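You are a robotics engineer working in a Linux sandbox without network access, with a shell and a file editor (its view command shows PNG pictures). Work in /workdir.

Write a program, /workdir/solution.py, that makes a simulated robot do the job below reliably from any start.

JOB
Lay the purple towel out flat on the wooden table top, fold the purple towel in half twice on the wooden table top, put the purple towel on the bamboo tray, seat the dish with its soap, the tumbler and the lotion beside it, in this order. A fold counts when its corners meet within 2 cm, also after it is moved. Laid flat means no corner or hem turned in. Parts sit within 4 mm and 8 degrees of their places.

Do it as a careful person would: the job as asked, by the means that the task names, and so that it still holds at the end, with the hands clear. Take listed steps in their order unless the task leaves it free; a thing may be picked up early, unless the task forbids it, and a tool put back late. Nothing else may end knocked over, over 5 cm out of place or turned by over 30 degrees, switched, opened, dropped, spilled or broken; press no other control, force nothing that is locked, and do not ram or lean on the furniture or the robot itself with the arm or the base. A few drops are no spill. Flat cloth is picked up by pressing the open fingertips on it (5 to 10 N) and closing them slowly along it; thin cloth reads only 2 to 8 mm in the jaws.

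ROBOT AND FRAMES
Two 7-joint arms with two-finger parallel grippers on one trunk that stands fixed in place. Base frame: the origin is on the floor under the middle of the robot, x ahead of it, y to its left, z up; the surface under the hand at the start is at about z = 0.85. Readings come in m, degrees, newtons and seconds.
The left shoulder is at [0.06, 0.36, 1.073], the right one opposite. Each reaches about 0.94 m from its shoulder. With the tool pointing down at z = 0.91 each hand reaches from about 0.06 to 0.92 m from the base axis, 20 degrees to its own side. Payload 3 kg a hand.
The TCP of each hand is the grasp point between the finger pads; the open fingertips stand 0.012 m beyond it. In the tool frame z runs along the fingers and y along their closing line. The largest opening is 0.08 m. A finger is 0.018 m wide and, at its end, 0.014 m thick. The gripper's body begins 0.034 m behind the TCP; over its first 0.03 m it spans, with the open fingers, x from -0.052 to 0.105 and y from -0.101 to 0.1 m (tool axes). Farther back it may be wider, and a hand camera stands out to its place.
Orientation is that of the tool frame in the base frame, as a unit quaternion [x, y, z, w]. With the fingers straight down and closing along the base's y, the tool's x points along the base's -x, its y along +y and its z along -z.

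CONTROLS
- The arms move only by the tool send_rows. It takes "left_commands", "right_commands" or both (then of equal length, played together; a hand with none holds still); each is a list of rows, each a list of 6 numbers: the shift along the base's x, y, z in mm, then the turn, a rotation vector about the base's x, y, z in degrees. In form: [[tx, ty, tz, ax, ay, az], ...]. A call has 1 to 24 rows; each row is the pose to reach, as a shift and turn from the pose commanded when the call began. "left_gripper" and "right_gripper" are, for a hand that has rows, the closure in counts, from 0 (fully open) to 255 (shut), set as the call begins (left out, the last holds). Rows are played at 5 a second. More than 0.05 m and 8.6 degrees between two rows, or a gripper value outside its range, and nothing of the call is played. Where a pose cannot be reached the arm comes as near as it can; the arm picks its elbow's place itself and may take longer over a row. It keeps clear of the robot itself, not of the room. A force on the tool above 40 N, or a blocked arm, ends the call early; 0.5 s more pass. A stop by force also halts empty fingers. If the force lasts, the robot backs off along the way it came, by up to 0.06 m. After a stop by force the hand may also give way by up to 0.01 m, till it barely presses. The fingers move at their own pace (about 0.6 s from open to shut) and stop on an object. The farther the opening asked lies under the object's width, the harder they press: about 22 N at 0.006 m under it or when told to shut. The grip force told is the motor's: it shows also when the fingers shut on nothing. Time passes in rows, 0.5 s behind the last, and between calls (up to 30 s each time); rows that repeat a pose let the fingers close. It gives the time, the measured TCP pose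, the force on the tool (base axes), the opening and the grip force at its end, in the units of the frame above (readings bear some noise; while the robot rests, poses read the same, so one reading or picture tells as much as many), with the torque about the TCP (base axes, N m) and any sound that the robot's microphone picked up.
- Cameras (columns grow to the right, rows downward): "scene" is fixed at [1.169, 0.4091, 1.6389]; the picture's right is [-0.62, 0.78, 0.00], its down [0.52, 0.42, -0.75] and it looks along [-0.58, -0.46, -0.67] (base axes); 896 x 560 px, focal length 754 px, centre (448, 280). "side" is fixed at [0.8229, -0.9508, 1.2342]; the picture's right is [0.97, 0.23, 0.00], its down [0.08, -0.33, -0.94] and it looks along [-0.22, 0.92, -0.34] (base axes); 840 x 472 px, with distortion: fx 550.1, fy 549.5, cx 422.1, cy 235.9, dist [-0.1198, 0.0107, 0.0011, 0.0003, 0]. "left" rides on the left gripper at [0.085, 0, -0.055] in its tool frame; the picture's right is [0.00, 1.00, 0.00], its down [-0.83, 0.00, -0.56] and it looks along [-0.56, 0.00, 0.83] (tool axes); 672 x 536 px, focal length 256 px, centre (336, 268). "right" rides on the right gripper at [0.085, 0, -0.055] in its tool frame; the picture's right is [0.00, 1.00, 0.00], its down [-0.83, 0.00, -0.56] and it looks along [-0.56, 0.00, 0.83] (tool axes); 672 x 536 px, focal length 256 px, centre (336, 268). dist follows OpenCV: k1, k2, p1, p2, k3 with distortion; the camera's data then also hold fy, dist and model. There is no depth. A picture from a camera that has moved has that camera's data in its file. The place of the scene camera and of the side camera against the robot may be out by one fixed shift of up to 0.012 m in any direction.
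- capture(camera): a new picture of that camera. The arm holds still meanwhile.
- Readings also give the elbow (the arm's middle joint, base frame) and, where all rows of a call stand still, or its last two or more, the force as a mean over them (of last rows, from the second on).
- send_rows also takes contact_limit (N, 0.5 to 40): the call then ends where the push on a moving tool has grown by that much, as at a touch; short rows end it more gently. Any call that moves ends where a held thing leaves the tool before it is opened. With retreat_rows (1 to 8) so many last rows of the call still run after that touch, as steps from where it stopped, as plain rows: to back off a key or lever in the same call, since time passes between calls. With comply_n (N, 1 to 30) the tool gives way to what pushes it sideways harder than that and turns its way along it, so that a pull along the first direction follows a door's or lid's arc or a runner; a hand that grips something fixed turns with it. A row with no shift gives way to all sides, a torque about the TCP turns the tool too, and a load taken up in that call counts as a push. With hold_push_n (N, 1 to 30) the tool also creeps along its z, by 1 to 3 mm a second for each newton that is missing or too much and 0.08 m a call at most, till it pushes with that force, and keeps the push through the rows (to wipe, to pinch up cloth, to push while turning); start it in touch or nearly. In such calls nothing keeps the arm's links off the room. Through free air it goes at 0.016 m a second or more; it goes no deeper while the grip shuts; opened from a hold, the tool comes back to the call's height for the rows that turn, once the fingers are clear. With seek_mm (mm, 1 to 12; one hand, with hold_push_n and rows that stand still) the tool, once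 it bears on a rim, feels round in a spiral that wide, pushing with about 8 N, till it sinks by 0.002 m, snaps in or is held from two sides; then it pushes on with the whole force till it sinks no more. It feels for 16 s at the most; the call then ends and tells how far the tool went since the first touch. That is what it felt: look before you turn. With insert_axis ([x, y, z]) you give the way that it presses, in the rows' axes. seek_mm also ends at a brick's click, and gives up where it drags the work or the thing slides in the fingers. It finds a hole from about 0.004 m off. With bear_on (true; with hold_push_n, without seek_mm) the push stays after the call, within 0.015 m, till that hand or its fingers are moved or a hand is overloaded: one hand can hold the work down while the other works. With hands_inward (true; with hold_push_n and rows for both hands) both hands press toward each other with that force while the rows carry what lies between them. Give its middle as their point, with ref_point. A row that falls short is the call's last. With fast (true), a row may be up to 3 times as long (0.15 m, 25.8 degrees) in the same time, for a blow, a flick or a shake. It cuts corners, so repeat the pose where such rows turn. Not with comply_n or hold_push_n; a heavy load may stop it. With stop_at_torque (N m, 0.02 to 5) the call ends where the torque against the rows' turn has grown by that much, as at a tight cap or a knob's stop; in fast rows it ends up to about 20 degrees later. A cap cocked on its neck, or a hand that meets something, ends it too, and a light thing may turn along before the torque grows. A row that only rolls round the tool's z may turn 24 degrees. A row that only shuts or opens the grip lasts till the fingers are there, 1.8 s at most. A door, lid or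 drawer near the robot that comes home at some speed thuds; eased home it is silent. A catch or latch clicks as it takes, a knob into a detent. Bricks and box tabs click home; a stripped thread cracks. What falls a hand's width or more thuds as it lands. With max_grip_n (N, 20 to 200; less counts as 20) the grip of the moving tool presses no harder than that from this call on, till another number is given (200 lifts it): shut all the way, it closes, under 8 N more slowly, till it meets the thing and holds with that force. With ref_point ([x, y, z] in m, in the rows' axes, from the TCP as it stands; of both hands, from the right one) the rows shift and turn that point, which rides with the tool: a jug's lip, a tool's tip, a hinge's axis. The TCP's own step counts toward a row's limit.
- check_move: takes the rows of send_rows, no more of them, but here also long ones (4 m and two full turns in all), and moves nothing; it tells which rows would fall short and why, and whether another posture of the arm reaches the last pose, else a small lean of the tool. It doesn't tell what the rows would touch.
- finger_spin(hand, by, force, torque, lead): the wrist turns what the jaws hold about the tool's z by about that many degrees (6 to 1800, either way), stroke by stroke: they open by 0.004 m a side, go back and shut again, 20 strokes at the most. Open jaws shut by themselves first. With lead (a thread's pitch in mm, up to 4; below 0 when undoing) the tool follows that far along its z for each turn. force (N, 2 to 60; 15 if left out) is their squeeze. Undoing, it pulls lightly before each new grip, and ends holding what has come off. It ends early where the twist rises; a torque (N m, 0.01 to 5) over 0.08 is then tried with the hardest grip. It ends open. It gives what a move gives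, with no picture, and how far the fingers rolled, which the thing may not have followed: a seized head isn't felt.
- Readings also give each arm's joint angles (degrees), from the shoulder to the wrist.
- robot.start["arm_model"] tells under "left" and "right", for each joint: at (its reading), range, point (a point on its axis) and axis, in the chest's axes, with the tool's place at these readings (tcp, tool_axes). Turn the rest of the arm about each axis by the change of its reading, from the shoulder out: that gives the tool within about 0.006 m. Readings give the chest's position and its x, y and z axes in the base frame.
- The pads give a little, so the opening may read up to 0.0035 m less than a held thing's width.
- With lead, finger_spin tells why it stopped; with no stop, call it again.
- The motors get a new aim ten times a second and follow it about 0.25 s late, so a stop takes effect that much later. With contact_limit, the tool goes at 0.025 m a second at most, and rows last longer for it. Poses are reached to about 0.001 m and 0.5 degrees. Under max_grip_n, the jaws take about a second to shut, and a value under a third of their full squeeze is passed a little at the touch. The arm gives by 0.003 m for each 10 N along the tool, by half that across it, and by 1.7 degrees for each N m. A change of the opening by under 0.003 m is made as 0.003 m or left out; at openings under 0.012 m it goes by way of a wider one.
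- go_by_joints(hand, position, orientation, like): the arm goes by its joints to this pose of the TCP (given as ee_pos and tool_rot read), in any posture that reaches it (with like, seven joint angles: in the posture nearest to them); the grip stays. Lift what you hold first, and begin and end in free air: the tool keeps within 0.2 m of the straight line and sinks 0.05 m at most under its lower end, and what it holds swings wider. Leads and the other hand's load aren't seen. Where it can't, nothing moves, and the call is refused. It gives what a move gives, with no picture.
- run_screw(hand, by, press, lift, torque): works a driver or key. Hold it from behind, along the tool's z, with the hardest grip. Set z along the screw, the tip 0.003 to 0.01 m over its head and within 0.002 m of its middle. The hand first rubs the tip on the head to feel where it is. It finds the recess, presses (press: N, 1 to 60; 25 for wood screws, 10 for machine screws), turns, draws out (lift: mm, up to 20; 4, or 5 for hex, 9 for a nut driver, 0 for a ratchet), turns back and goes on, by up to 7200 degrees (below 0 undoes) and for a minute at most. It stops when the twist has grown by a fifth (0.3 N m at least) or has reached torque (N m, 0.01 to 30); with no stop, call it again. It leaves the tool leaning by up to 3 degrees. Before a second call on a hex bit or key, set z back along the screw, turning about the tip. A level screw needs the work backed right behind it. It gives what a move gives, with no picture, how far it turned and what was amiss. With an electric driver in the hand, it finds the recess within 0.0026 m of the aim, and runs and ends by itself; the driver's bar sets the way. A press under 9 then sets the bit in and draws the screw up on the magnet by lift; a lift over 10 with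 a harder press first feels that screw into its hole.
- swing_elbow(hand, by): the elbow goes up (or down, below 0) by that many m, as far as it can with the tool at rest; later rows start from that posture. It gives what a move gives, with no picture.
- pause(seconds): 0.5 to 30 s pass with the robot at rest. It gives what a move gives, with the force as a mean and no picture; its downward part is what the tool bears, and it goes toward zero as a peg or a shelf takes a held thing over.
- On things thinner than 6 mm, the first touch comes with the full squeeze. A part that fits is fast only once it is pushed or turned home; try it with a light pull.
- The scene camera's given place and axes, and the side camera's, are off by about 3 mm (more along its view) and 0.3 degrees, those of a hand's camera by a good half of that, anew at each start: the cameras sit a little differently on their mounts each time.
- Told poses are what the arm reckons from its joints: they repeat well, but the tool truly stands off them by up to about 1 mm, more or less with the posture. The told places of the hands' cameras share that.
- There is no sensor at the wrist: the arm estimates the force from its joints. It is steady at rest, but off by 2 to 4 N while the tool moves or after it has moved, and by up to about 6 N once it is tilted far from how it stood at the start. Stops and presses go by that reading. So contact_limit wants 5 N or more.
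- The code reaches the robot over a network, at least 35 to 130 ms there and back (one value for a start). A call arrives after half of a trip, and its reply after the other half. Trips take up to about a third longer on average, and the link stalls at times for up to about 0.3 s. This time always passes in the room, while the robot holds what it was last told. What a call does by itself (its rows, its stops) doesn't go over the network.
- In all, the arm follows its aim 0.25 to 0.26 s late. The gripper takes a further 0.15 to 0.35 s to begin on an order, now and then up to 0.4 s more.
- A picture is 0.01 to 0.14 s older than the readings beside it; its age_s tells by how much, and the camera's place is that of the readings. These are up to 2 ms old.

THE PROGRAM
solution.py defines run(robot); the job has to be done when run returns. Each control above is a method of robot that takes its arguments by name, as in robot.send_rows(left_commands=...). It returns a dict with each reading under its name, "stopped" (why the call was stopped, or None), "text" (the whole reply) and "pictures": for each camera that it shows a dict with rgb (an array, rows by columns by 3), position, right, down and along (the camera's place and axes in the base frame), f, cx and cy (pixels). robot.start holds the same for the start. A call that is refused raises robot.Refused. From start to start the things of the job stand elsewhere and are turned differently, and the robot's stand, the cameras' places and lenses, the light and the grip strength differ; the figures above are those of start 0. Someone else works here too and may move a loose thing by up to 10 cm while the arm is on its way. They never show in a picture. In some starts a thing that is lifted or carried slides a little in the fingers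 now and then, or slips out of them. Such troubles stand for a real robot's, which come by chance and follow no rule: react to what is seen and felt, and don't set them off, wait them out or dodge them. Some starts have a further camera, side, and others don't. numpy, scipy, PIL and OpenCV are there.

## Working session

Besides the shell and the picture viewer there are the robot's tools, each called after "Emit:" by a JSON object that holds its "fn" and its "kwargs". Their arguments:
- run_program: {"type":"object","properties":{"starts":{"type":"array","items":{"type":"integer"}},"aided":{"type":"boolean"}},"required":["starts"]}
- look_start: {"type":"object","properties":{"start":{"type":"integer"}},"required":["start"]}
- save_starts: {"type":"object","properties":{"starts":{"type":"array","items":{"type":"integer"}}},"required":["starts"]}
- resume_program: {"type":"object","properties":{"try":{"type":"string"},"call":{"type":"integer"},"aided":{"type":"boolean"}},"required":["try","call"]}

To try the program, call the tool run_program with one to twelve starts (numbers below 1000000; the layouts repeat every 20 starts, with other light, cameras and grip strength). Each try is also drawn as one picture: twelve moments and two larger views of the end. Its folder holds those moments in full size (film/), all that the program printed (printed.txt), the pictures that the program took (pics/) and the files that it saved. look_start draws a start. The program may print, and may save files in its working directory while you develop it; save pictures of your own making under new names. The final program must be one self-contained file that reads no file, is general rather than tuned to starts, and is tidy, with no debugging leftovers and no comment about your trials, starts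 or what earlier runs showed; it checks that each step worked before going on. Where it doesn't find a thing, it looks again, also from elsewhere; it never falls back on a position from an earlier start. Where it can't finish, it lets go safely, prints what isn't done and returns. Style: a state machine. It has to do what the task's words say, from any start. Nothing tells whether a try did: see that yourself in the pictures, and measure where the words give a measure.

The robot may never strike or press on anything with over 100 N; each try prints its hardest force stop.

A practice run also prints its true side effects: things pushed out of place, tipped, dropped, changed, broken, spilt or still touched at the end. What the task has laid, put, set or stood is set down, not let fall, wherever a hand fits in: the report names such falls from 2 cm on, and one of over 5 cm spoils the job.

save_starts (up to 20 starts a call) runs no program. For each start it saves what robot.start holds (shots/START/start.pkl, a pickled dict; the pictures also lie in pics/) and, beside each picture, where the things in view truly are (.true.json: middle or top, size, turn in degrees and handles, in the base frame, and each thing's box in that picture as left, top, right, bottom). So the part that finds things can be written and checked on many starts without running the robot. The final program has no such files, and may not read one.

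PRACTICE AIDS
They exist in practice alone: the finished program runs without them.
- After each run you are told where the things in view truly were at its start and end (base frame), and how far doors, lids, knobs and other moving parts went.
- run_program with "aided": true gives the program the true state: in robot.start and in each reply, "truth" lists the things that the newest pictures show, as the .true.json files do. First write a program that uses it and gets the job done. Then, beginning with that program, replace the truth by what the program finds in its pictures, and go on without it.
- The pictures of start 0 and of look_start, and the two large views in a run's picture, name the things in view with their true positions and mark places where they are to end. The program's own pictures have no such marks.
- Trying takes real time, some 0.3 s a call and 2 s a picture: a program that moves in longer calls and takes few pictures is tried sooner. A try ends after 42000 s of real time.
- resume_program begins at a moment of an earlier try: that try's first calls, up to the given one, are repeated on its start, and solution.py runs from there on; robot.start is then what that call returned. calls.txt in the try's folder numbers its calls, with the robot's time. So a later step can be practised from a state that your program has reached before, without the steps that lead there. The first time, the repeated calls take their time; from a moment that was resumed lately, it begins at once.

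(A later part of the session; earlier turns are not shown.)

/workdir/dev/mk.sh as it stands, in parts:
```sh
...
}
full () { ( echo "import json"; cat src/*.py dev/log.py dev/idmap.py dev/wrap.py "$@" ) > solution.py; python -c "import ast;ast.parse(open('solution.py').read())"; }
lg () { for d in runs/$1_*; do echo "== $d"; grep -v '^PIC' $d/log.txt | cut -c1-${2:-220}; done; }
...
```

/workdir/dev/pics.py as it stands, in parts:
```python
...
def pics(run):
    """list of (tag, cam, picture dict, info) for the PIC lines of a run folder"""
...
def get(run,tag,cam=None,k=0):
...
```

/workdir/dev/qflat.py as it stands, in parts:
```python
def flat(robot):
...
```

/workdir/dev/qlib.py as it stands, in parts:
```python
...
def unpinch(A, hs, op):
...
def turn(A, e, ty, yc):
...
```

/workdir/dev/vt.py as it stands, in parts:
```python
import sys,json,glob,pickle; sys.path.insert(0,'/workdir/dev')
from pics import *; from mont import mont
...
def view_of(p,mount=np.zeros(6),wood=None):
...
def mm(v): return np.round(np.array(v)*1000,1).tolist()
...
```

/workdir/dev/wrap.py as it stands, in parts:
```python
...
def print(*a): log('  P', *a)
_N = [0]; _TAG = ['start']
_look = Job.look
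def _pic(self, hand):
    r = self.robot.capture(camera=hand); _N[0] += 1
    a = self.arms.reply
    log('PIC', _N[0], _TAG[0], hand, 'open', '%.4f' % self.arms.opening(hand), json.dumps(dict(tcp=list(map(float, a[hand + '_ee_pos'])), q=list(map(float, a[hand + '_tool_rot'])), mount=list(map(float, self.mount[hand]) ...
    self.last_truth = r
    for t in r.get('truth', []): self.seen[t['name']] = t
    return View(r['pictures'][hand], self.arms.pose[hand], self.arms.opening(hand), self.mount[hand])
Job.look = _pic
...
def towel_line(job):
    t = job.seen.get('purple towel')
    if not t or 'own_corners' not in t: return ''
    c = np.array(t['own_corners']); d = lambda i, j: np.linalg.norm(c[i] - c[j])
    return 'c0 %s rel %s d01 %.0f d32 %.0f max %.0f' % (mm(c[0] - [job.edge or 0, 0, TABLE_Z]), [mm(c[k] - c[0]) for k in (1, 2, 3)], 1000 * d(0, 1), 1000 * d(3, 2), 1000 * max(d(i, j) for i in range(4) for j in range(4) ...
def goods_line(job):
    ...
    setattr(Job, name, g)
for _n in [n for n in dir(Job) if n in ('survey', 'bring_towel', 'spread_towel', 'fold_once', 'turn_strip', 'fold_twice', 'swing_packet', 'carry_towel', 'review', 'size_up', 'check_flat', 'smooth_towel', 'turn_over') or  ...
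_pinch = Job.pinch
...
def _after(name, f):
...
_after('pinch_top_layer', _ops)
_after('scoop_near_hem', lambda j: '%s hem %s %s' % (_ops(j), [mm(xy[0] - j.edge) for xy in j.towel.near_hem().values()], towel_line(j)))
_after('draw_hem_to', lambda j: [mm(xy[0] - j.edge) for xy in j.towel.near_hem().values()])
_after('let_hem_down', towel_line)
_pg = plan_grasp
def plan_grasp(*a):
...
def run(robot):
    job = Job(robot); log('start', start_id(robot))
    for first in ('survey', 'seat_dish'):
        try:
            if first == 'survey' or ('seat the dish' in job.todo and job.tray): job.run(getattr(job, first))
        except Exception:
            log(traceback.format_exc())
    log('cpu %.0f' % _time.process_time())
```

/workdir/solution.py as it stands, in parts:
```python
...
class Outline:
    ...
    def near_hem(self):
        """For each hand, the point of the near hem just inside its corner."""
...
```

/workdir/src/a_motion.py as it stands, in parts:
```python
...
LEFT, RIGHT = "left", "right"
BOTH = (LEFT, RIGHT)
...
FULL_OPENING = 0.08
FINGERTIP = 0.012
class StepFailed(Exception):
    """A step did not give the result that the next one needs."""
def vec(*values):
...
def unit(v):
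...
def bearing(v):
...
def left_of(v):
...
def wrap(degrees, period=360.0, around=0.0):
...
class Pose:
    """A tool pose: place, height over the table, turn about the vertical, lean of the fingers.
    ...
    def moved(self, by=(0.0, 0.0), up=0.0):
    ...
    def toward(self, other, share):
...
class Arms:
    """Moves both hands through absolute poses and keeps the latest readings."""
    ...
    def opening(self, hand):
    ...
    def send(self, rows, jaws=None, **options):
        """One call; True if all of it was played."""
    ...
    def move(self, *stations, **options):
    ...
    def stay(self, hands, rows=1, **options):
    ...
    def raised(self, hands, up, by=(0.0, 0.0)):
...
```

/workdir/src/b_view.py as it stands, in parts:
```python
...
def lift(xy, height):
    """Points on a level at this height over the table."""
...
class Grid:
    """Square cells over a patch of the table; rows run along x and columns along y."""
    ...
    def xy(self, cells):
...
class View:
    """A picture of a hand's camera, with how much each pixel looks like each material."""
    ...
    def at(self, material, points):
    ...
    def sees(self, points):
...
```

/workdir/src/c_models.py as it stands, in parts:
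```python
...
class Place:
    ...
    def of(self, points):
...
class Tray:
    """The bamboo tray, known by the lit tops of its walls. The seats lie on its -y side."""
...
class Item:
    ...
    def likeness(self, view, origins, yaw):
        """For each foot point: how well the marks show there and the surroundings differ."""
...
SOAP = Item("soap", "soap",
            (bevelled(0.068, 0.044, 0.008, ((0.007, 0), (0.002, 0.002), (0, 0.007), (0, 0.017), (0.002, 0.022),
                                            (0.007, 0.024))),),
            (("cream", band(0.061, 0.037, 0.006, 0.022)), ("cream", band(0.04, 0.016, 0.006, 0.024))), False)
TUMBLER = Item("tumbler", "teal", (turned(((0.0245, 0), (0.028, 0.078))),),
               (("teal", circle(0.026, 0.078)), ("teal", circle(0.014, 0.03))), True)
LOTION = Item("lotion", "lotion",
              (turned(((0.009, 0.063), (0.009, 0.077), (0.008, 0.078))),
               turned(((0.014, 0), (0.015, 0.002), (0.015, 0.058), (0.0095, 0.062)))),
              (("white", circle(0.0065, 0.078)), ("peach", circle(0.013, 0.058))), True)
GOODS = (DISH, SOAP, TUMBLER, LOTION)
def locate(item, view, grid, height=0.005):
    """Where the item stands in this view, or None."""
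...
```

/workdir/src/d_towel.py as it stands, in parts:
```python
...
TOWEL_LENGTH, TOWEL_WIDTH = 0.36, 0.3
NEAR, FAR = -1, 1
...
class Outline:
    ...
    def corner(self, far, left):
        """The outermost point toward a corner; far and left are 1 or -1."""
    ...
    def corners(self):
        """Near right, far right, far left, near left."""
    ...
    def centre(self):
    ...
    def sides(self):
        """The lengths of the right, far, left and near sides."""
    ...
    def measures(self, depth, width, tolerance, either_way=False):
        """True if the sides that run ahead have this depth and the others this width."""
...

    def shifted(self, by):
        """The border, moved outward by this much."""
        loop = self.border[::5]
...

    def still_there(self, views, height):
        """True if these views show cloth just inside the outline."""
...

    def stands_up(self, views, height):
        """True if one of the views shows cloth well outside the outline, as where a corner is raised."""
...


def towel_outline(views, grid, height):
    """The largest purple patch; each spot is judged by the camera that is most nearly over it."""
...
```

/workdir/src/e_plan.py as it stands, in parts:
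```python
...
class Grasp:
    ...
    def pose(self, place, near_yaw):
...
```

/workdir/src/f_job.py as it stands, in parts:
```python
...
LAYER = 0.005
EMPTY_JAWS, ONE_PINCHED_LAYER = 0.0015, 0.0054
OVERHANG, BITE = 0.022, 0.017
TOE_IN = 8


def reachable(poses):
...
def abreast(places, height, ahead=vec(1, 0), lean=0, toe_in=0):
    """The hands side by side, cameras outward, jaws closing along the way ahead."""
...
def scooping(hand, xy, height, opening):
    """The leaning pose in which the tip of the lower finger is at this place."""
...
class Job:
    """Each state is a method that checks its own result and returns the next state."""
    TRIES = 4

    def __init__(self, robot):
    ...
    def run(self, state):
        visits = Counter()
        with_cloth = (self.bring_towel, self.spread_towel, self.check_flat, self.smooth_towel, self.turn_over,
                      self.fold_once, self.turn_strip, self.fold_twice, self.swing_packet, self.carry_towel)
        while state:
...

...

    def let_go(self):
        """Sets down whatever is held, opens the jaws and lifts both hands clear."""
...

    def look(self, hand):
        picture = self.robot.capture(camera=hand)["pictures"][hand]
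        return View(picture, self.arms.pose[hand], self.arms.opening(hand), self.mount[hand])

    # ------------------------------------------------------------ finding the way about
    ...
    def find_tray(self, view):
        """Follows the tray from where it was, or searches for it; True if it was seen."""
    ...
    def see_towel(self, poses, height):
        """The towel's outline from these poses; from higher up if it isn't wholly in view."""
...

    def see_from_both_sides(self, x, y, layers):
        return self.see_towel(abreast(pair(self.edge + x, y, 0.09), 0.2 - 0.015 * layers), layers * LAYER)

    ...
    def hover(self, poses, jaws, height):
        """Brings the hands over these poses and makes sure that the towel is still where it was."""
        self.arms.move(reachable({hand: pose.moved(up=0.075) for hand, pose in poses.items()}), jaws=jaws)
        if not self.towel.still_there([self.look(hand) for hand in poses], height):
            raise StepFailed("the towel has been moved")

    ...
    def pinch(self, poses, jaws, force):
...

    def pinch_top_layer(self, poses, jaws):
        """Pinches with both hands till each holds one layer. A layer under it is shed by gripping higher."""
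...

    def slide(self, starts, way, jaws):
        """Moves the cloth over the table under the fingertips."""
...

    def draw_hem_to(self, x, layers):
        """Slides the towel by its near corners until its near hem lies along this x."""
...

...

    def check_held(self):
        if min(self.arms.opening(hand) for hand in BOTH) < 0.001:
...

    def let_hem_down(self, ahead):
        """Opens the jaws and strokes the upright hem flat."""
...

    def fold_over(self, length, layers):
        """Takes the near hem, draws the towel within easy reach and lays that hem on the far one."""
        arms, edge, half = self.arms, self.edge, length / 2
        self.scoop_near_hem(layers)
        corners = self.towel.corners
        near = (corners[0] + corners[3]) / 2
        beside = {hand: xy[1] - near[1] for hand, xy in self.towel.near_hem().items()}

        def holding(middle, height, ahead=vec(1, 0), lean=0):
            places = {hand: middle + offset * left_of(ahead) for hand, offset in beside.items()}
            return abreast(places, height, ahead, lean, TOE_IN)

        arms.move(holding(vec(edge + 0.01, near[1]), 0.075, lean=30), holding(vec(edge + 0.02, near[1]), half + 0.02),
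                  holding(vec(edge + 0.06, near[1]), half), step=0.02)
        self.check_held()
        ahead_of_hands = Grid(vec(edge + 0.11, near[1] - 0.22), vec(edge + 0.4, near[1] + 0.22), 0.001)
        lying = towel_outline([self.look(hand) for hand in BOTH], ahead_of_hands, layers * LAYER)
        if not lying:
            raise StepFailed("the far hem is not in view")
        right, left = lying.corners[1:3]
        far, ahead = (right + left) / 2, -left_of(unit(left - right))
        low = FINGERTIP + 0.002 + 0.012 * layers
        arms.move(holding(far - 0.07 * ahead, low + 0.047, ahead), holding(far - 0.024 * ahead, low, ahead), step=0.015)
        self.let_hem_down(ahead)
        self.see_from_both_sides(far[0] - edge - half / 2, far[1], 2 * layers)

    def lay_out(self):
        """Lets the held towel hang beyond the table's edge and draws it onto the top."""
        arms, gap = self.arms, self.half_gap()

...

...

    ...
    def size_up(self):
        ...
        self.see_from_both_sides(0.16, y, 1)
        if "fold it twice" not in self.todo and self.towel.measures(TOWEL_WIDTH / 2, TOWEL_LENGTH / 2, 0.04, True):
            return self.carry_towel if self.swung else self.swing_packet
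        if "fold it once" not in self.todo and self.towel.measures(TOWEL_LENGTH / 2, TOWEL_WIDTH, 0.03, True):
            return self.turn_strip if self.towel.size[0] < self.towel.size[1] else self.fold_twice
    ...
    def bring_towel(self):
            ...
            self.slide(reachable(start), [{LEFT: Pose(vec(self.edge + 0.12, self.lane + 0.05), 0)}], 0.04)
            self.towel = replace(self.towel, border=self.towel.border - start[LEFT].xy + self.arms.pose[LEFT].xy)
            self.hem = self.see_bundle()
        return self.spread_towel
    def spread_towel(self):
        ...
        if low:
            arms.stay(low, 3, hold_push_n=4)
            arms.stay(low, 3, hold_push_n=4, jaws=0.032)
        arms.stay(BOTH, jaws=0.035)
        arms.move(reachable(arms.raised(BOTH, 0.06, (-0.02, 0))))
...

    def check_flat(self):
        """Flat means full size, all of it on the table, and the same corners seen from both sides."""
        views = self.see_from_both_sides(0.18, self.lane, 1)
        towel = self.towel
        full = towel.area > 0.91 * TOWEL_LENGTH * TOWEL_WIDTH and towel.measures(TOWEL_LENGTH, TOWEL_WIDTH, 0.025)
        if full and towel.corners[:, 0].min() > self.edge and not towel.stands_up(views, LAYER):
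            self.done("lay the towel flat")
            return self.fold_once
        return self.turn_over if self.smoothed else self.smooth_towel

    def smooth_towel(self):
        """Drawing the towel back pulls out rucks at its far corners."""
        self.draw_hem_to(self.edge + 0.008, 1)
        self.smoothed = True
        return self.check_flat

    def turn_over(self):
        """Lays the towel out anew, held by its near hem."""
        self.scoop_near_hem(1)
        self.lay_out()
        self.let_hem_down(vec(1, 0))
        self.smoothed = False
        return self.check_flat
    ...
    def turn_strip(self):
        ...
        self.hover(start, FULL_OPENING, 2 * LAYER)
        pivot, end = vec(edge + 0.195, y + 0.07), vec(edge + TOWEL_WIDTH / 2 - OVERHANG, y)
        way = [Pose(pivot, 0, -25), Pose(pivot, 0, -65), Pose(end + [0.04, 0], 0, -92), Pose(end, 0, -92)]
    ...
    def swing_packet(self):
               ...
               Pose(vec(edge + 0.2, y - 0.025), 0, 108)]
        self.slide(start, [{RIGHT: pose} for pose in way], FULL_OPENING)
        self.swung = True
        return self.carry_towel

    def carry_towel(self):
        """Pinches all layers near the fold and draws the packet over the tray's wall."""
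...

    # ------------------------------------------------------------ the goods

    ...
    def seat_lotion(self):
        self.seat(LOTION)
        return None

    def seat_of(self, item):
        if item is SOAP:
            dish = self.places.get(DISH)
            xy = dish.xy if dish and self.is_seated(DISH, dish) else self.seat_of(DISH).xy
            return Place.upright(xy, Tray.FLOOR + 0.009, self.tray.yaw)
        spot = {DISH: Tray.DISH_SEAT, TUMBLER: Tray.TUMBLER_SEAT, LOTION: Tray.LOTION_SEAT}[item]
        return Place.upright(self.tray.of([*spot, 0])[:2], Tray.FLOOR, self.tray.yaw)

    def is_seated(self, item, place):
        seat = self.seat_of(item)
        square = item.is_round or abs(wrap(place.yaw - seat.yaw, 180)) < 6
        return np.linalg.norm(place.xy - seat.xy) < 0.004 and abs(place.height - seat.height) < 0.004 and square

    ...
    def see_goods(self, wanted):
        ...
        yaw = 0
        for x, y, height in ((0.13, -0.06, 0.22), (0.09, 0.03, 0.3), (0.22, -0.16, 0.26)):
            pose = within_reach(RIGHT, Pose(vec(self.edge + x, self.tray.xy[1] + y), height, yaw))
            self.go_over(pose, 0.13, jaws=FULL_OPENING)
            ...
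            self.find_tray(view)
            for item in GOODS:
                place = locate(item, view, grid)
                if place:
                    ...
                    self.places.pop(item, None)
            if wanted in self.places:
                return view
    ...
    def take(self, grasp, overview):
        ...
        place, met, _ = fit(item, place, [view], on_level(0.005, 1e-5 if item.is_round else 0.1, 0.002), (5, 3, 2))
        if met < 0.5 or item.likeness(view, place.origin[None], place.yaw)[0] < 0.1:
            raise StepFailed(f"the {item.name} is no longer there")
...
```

View /tmp/s.png

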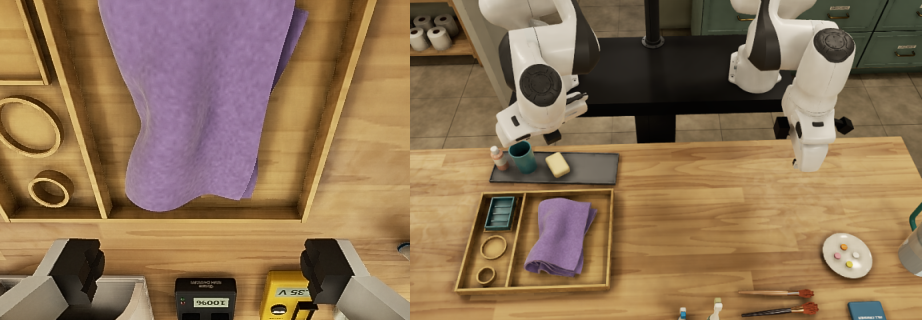

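```bash
cd /workdir && python - <<'E'
s=open('src/d_towel.py').read()
old=s[s.index('    def still_there('):s.index('    def stands_up(')]
s=s.replace(old,'''    def still_there(self, views, height, table_edge_x):
        """True if these close views show cloth just inside the outline and none well outside it."""
        for by in (-0.012, 0.03):
            points = lift(self.shifted(by), height)
            points = points[points[:, 0] > table_edge_x + 0.01]
            close = [points[view.sees(points) & (np.linalg.norm(points - view.position, axis=1) < 0.24)]
                     for view in views]
            purple = np.concatenate([view.at("purple", some) > 0.5 for view, some in zip(views, close)])
            if len(purple) > 20 and np.mean(purple == (by < 0)) < 0.85:
                return False
        return True

''')
s=s.replace('''    def shifted(self, by):''','''    def meeting_point(self, end, layers):
        """The point of a hem that a fold lays on the other hem's, and the way across that hem.

        A towel that is folded once has all its corners on the right.
        """
        right, left = self.corner(end, -1), self.corner(end, 1)
        if layers == 1:
            return (right + left) / 2, -left_of(unit(left - right))
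        return right, unit(self.corners[[1, 2]].sum(axis=0) - self.corners[[0, 3]].sum(axis=0))

    def shifted(self, by):''')
open('src/d_towel.py','w').write(s)

s=open('src/f_job.py').read()
def rep(a,b,new):
    global s
    i=s.index(a); j=s.index(b,i); s=s[:i]+new+s[j:]
def sub(a,b):
    global s
    assert s.count(a)==1,(a,s.count(a)); s=s.replace(a,b)
sub('''OVERHANG, BITE = 0.022, 0.017
TOE_IN = 8
''','''OVERHANG = 0.024
TOE_IN = 8
STEPS = ("lay the towel flat", "fold it once", "fold it twice", "turn it toward the tray", "put it on the tray",
         *("seat the " + item.name for item in GOODS))
''')
rep('    TRIES = 4','    def let_go','''    TRIES = 5

    def __init__(self, robot):
        self.robot = robot
        self.arms = Arms(robot)
        self.mount = {hand: np.zeros(6) for hand in BOTH}
        self.wood = dict.fromkeys(BOTH)
        self.edge = self.tray = self.towel = self.hem = None
        self.smoothed = False
        self.places = {}
        self.failed_grasps = []
        self.todo = STEPS

    def run(self, state):
        visits = Counter()
        with_cloth = (self.bring_towel, self.spread_towel, self.check_flat, self.smooth_towel, self.turn_over,
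                      self.fold_once, self.turn_strip, self.fold_twice, self.swing_packet, self.carry_towel,
                      self.check_bay, self.centre_packet)
        while state:
            visits[state] += 1
            if visits[state] > self.TRIES * (2 if state in (self.size_up, self.check_flat) else 1):
                break
            try:
                state = state()
            except (StepFailed, self.robot.Refused) as trouble:
                print(f"{state.__name__}: {trouble}")
                self.let_go()
                state = self.size_up if state in with_cloth else state
        self.let_go()
        print("Not done: " + ", ".join(self.todo) if self.todo else "Done.")

    def done(self, step):
        """This step holds now; those after it are still to do."""
        self.todo = STEPS[STEPS.index(step) + 1:]

''')
sub('''        return View(picture, self.arms.pose[hand], self.arms.opening(hand), self.mount[hand])
''','''        view = View(picture, self.arms.pose[hand], self.arms.opening(hand), self.mount[hand], self.wood[hand])
        self.wood[hand] = view.wood
        return view
''')
sub('for hand in poses], height):','for hand in poses], height, self.edge):')
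rep('    def draw_hem_to','    def check_held','''    def overhang(self, layers):
        """How far the near hem stands out over the table's edge. A single layer droops there, so its far hem tells."""
        near, far = self.towel.hem(NEAR), self.towel.hem(FAR)
        seen = {hand: self.edge - near[hand][0] for hand in BOTH}
        return {hand: max(out, self.edge + TOWEL_LENGTH - 0.003 - far[hand][0]) if layers == 1 and out > 0.012 else out
                for hand, out in seen.items()}

    def draw_to(self, overhang, layers):
        """Slides the towel by its leading corners till its near hem stands out that far."""
        shifts = {hand: vec(now - overhang, 0) for hand, now in self.overhang(layers).items()}
        if shifts[LEFT][0] + shifts[RIGHT][0] > 0.012:
            spots = {hand: xy - [0.05, 0] for hand, xy in self.towel.hem(FAR).items()}
        else:
            spots = {hand: vec(max(xy[0], self.edge - 0.01) + 0.06, xy[1]) for hand, xy in self.towel.hem(NEAR).items()}
            spots = {hand: np.maximum(xy, [self.edge + 0.03 - shifts[hand][0], -1]) for hand, xy in spots.items()}
        starts = abreast(spots, layers * LAYER, toe_in=TOE_IN)
        self.hover(starts, 0.03, layers * LAYER)
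        self.slide(starts, [{hand: pose.moved(shifts[hand]) for hand, pose in starts.items()}], 0.03)

    def scoop_near_hem(self, layers):
        """Lets the near hem stand out over the table's edge and grips its corners by their faces."""
        arms = self.arms
        for _ in range(4):
            if all(-0.006 < out - OVERHANG < 0.009 for out in self.overhang(layers).values()):
                break
            self.draw_to(OVERHANG, layers)
            self.see_from_both_sides(0.12, self.towel.centre[1], layers)
        else:
            raise StepFailed("the hem could not be brought over the table's edge")
        hem = self.towel.hem(NEAR)

        def before_hem(height):
            return {hand: scooping(hand, vec(min(x, self.edge - 0.02) - 0.016, y), height, FULL_OPENING)
                    for hand, (x, y) in hem.items()}

        def at_edge(height, opening=FULL_OPENING):
            return {hand: scooping(hand, vec(self.edge - 0.005, y), height, opening) for hand, (_, y) in hem.items()}

        wide, shut = at_edge(0.004), at_edge(0.004, 0.01)
        arms.move(before_hem(0.05), before_hem(-0.03), jaws=FULL_OPENING)
        arms.move(at_edge(-0.03), wide, step=0.012)
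        arms.send({hand: [wide[hand].toward(shut[hand], share) for share in (0.1, 0.4, 0.7, 1, 1, 1)]
                   for hand in BOTH}, jaws=0)
        if min(arms.opening(hand) for hand in BOTH) < EMPTY_JAWS * layers + 0.0007 * (layers - 1):
            arms.send({hand: [shut[hand].toward(wide[hand], share) for share in (0.4, 0.7, 1)] for hand in BOTH},
                      jaws=FULL_OPENING)
            arms.move(before_hem(0), before_hem(0.05))
            raise StepFailed("the hem was not caught")

''')
rep('    def fold_over','    def lay_out','''    def fold_over(self, length, layers):
        """Takes the near hem, draws the towel within easy reach and lays that hem on the far one."""
        arms, edge, half = self.arms, self.edge, length / 2
        self.scoop_near_hem(layers)
        y = self.towel.meeting_point(NEAR, layers)[0][1]
        beside = {hand: xy[1] - y for hand, xy in self.towel.hem(NEAR).items()}
        behind = {hand: out + 0.007 for hand, out in self.overhang(layers).items()}

        def holding(point, height, ahead=vec(1, 0), lean=0):
            places = {hand: point + beside[hand] * left_of(ahead) - behind[hand] * ahead for hand in BOTH}
            return abreast(places, height, ahead, lean, TOE_IN)

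        arms.move(holding(vec(edge + 0.04, y), 0.075, lean=30), holding(vec(edge + 0.05, y), half + 0.02),
                  holding(vec(edge + 0.09, y), half), step=0.02)
        self.check_held()
        middle = self.towel.centre[1]
        ahead_of_hands = Grid(vec(edge + 0.11, middle - 0.22), vec(edge + 0.4, middle + 0.22), 0.001)
        lying = towel_outline([self.look(hand) for hand in BOTH], ahead_of_hands, layers * LAYER)
        if not lying:
            raise StepFailed("the far hem is not in view")
        far, ahead = lying.meeting_point(FAR, layers)
        low = FINGERTIP + 0.002 + 0.012 * layers
        arms.move(holding(far - 0.046 * ahead, low + 0.047, ahead), holding(far, low, ahead), step=0.015)
        self.check_held()
        self.let_hem_down(ahead)
        self.see_from_both_sides(far[0] - edge - half / 2, middle, 2 * layers)

''')
rep('''        if "fold it twice" not in self.todo and self.towel.measures(TOWEL_WIDTH / 2''','''        if "fold it once" not in''','''        if "fold it twice" not in self.todo and self.towel.area < 0.36 * TOWEL_LENGTH * TOWEL_WIDTH:
            return self.swing_packet if "turn it toward the tray" in self.todo else self.check_bay
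''')
rep('    def check_flat','    def turn_over','''    def check_flat(self):
        """Flat means full size, all of it on the table, and the same corners seen from both sides."""
        views = self.see_from_both_sides(0.18, self.lane, 1)
        towel = self.towel
        share = towel.area / (TOWEL_LENGTH * TOWEL_WIDTH)
        if share < 0.7:
            raise StepFailed("the towel did not open")
        if towel.corners[:, 0].min() < self.edge:
            self.draw_to(-0.035, 1)
            return self.check_flat
        if share > 0.91 and towel.measures(TOWEL_LENGTH, TOWEL_WIDTH, 0.025) and not towel.stands_up(views, LAYER):
            self.done("lay the towel flat")
            return self.fold_once
        return self.turn_over if self.smoothed else self.smooth_towel

    def smooth_towel(self):
        """Drawing the towel back pulls out rucks at its far corners."""
        self.draw_to(-0.008, 1)
        self.smoothed = True
        return self.check_flat

''')
sub('''        self.swung = True
''','''        self.done("turn it toward the tray")
''')
sub("end = vec(edge + 0.195, y + 0.07), vec(edge + TOWEL_WIDTH / 2 - OVERHANG, y)","end = vec(edge + 0.195, y + 0.07), vec(edge + TOWEL_WIDTH / 2 - OVERHANG - 0.002, y)")
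rep('    def carry_towel','    # ------------------------------------------------------------ the goods','''    def over_bay(self, x, y, height, yaw=0):
        return reachable({RIGHT: Pose(self.tray.of([*(Tray.BAY + [x, y]), 0])[:2], height, self.tray.yaw + yaw)})

    def carry_towel(self):
        """Pinches all layers near the fold, draws the packet over the tray's wall and strokes the pinch out again."""
        arms, over_bay = self.arms, self.over_bay
        self.see_towel({RIGHT: Pose(self.towel.centre + [0.02, -0.015], 0.15, 20)}, 3 * LAYER)
        towel = self.towel
        onward = -left_of(towel.ahead)
        grip = {RIGHT: Pose(towel.centre + 0.02 * onward, 0.022, bearing(towel.ahead))}
        self.hover(grip, FULL_OPENING, 3 * LAYER)
        self.pinch(reachable(grip), FULL_OPENING, 10)
        caught = arms.opening(RIGHT) > 0.012
        if caught:
            arms.move(reachable({RIGHT: grip[RIGHT].moved(0.03 * onward).at(0.065)}), over_bay(-0.035, 0.11, 0.07, 12),
                      over_bay(-0.012, 0.05, 0.065, 4), over_bay(0, -0.02, 0.052), over_bay(0, -0.02, 0.036),
                      step=0.015)
        self.unpinch([RIGHT], FULL_OPENING)
        arms.move(reachable(arms.raised([RIGHT], 0.06)))
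        if not caught:
            raise StepFailed("not all layers were caught")
        return self.check_bay

    def check_bay(self):
        view, = self.see_towel(self.over_bay(0, 0, 0.17), 4 * LAYER)
        self.find_tray(view)
        local = self.tray.turn.inv().apply(lift(self.towel.border, 0) - self.tray.origin)[:, :2] - Tray.BAY
        if np.all(abs(local) < Tray.BAY_SIZE / 2 + 0.005):
            self.done("put it on the tray")
            return self.seat_dish
        return self.centre_packet if np.all(abs(local.mean(axis=0)) < Tray.BAY_SIZE / 2 - 0.03) else self.carry_towel

    def centre_packet(self):
        start = reachable({RIGHT: Pose(self.towel.centre, 0.04, self.tray.yaw)})
        self.hover(start, FULL_OPENING, 4 * LAYER)
        self.slide(start, [self.over_bay(0, 0, 0)], FULL_OPENING)
        return self.check_bay

''')
sub('''        self.slide(start, [{RIGHT: pose} for pose in way], FULL_OPENING)
''','''        self.slide(start, [{RIGHT: pose} for pose in way], FULL_OPENING)
        self.expect_towel_moved(start[RIGHT].xy, way[-1].xy)
''')
sub('''            self.towel = replace(self.towel, border=self.towel.border - start[LEFT].xy + self.arms.pose[LEFT].xy)
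''','''            self.expect_towel_moved(start[LEFT].xy, self.arms.pose[LEFT].xy)
''')
sub('''    def see_from_both_sides(''','''    def expect_towel_moved(self, start, end):
        self.towel = replace(self.towel, border=self.towel.border - start + end)

    def see_from_both_sides(''')
sub('''    def pinch_top_layer(''','''    def unpinch(self, hands, jaws):
        """Opens the jaws while they press on the cloth, which draws the pinch flat."""
        self.arms.stay(hands, 3, hold_push_n=4)
        self.arms.stay(hands, 3, hold_push_n=4, jaws=jaws)

    def pinch_top_layer(''')
sub('''            arms.stay(low, 3, hold_push_n=4)
            arms.stay(low, 3, hold_push_n=4, jaws=0.032)
''','''            self.unpinch(low, 0.032)
''')
sub('''        self.seat(LOTION)
        return None
''','''        self.seat(LOTION)
        return self.review

    def review(self):
        """A last look: what was put in place must still be there."""
        view, = self.see_towel(self.over_bay(-0.03, -0.08, 0.2), 4 * LAYER)
        self.find_tray(view)
        for item, state in ((SOAP, self.seat_soap), (TUMBLER, self.seat_tumbler), (LOTION, self.seat_lotion)):
            seat = self.seat_of(item)
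            if item.likeness(view, seat.origin[None], seat.yaw)[0] < 0.1:
                self.todo = STEPS[STEPS.index("seat the " + item.name):]
                self.places.pop(item, None)
                return state
        return None
''')
rep('''            for item in GOODS:
                place = locate''','''            if wanted in self.places''','''            for item in GOODS[GOODS.index(wanted):]:
                place = locate(item, view, grid)
                if place:
                    self.places[item] = place
                elif item is wanted:
                    self.places.pop(item, None)
''')
sub("        yaw = 0\n        for x, y, height in ((0.13","        for x, y, height in ((0.13")
sub("self.tray.xy[1] + y), height, yaw))","self.tray.xy[1] + y), height))")
sub("if met < 0.5 or item.likeness(view, place.origin[None], place.yaw)[0] < 0.1:","if met < 0.5 or met < 0.8 and item.likeness(view, place.origin[None], place.yaw)[0] < 0.1:")
open('src/f_job.py','w').write(s)

s=open('dev/wrap.py').read()
sub("    return View(r['pictures'][hand], self.arms.pose[hand], self.arms.opening(hand), self.mount[hand])","    v = View(r['pictures'][hand], self.arms.pose[hand], self.arms.opening(hand), self.mount[hand], self.wood[hand]); self.wood[hand] = v.wood\n    return v")
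sub("[mm(xy[0] - j.edge) for xy in j.towel.near_hem().values()], towel_line(j)))","[mm(list(j.overhang(n).values())) for n in (1, 2)], towel_line(j)))")
sub("_after('draw_hem_to', lambda j: [mm(xy[0] - j.edge) for xy in j.towel.near_hem().values()])","_after('draw_to', lambda j: mm(list(j.overhang(2).values())))")
sub("_after('let_hem_down', towel_line)\n","")
sub("'smooth_towel', 'turn_over')","'smooth_towel', 'turn_over', 'check_bay', 'centre_packet')")
sub("""+ (' sides %s' % mm(job.towel.sides) if job.towel else '')""","""+ ' top %.0f open %.2f' % (1000 * t['top_z'] - 850, t['lies_open']) + (' sides %s' % mm(job.towel.sides) if job.towel else '')""")
sub("    for first in ('survey', 'seat_dish'):","    for first in ('survey', 'seat_dish'):\n        if first == 'seat_dish' and not GOODS_ANYWAY: break")
s=s.replace("_N = [0];","GOODS_ANYWAY = False\n_N = [0];")
open('dev/wrap.py','w').write(s)
E
cat > /tmp/t.py <<'E'
import sys; sys.path.insert(0,'/workdir/dev')
from vt import *
E={0:.525,6:.375,10:.425,12:.525,13:.375}
for s,e in E.items():
    P=pics(f'025_start{s}')
    wood={c:view_of([p for p in P if p['cam']==c][0]).wood for c in BOTH}
    V=lambda ps:[view_of(p,np.array(p['info']['mount']),wood[p['cam']]) for p in ps]
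    groups=[]
    for p in P[4:]:
        if p['tag'].startswith('seat'): break
        low=p['info']['tcp'][2]<.97
        if groups and groups[-1][0]==(low,p['tag']) and len(groups[-1][1])==1 and groups[-1][1][0]['cam']!=p['cam']: groups[-1][1].append(p)
        else: groups.append(((low,p['tag']),[p]))
    out=[]
    for (ka,a),(kb,b) in zip(groups,groups[1:]):
        if kb[0] and not ka[0] and len(out)<9:
            h={'bring_towel':.02,'spread_towel':.018,'turn_strip':.01,'fold_twice':.01,'swing_packet':.017,'carry_towel':.015}.get(kb[1],.005)
            o=towel_outline(V(a),Grid(vec(e-.06,-.3),vec(e+.45,.75),.001),h); vs=V(b)
            r=[o.still_there(vs,h,e)]+[replace(o,border=o.border+d).still_there(vs,h,e) for d in ((.025,0),(-.025,0),(0,.025),(0,-.025),(.05,0),(-.05,0),(0,.05),(0,-.05))]
            out.append(kb[1][:6]+':'+''.join('T' if x else '.' for x in r))
    print(s,*out)
E
python /tmp/t.py
```

```text
0 bring_:T........ spread:T........ fold_o:TT....T.. fold_o:TTT..TT.. fold_o:TTT..TT.. fold_o:TTT..TT.. smooth:TTT...T.. turn_o:TTT...T.. turn_o:TTT...T..
6 bring_:T...T.... spread:T........ fold_o:TT....T.. fold_o:TTT..TT.. fold_o:TTT..TT.. fold_o:TTT..TT.. smooth:TTT...T.. turn_o:TTT..TT.. turn_o:TTT..TT..
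10 bring_:T........ spread:T........ fold_o:TT....T.. turn_s:T........ fold_t:TTT..TT.. swing_:T........ carry_:T........
12 bring_:T...T.... spread:T........ fold_o:TT....T.. fold_o:TTT..TT.. fold_o:TTT..TT.. fold_o:TTT...T.. smooth:TTT...T.. turn_o:TTT...T.. turn_o:TTT...T..
13 spread:T........ fold_o:TT....T.. fold_o:TTT..TT.. smooth:TTT...T.. turn_o:TTT...T.. turn_o:TTT..TT.. turn_o:TTT...T.. turn_o:TTT...T.. turn_o:TTT...T..
```

```bash
cd /workdir && source dev/mk.sh && full && python -c "
import solution; print('ok')"; rm -f log.txt
```

```text
ok
```

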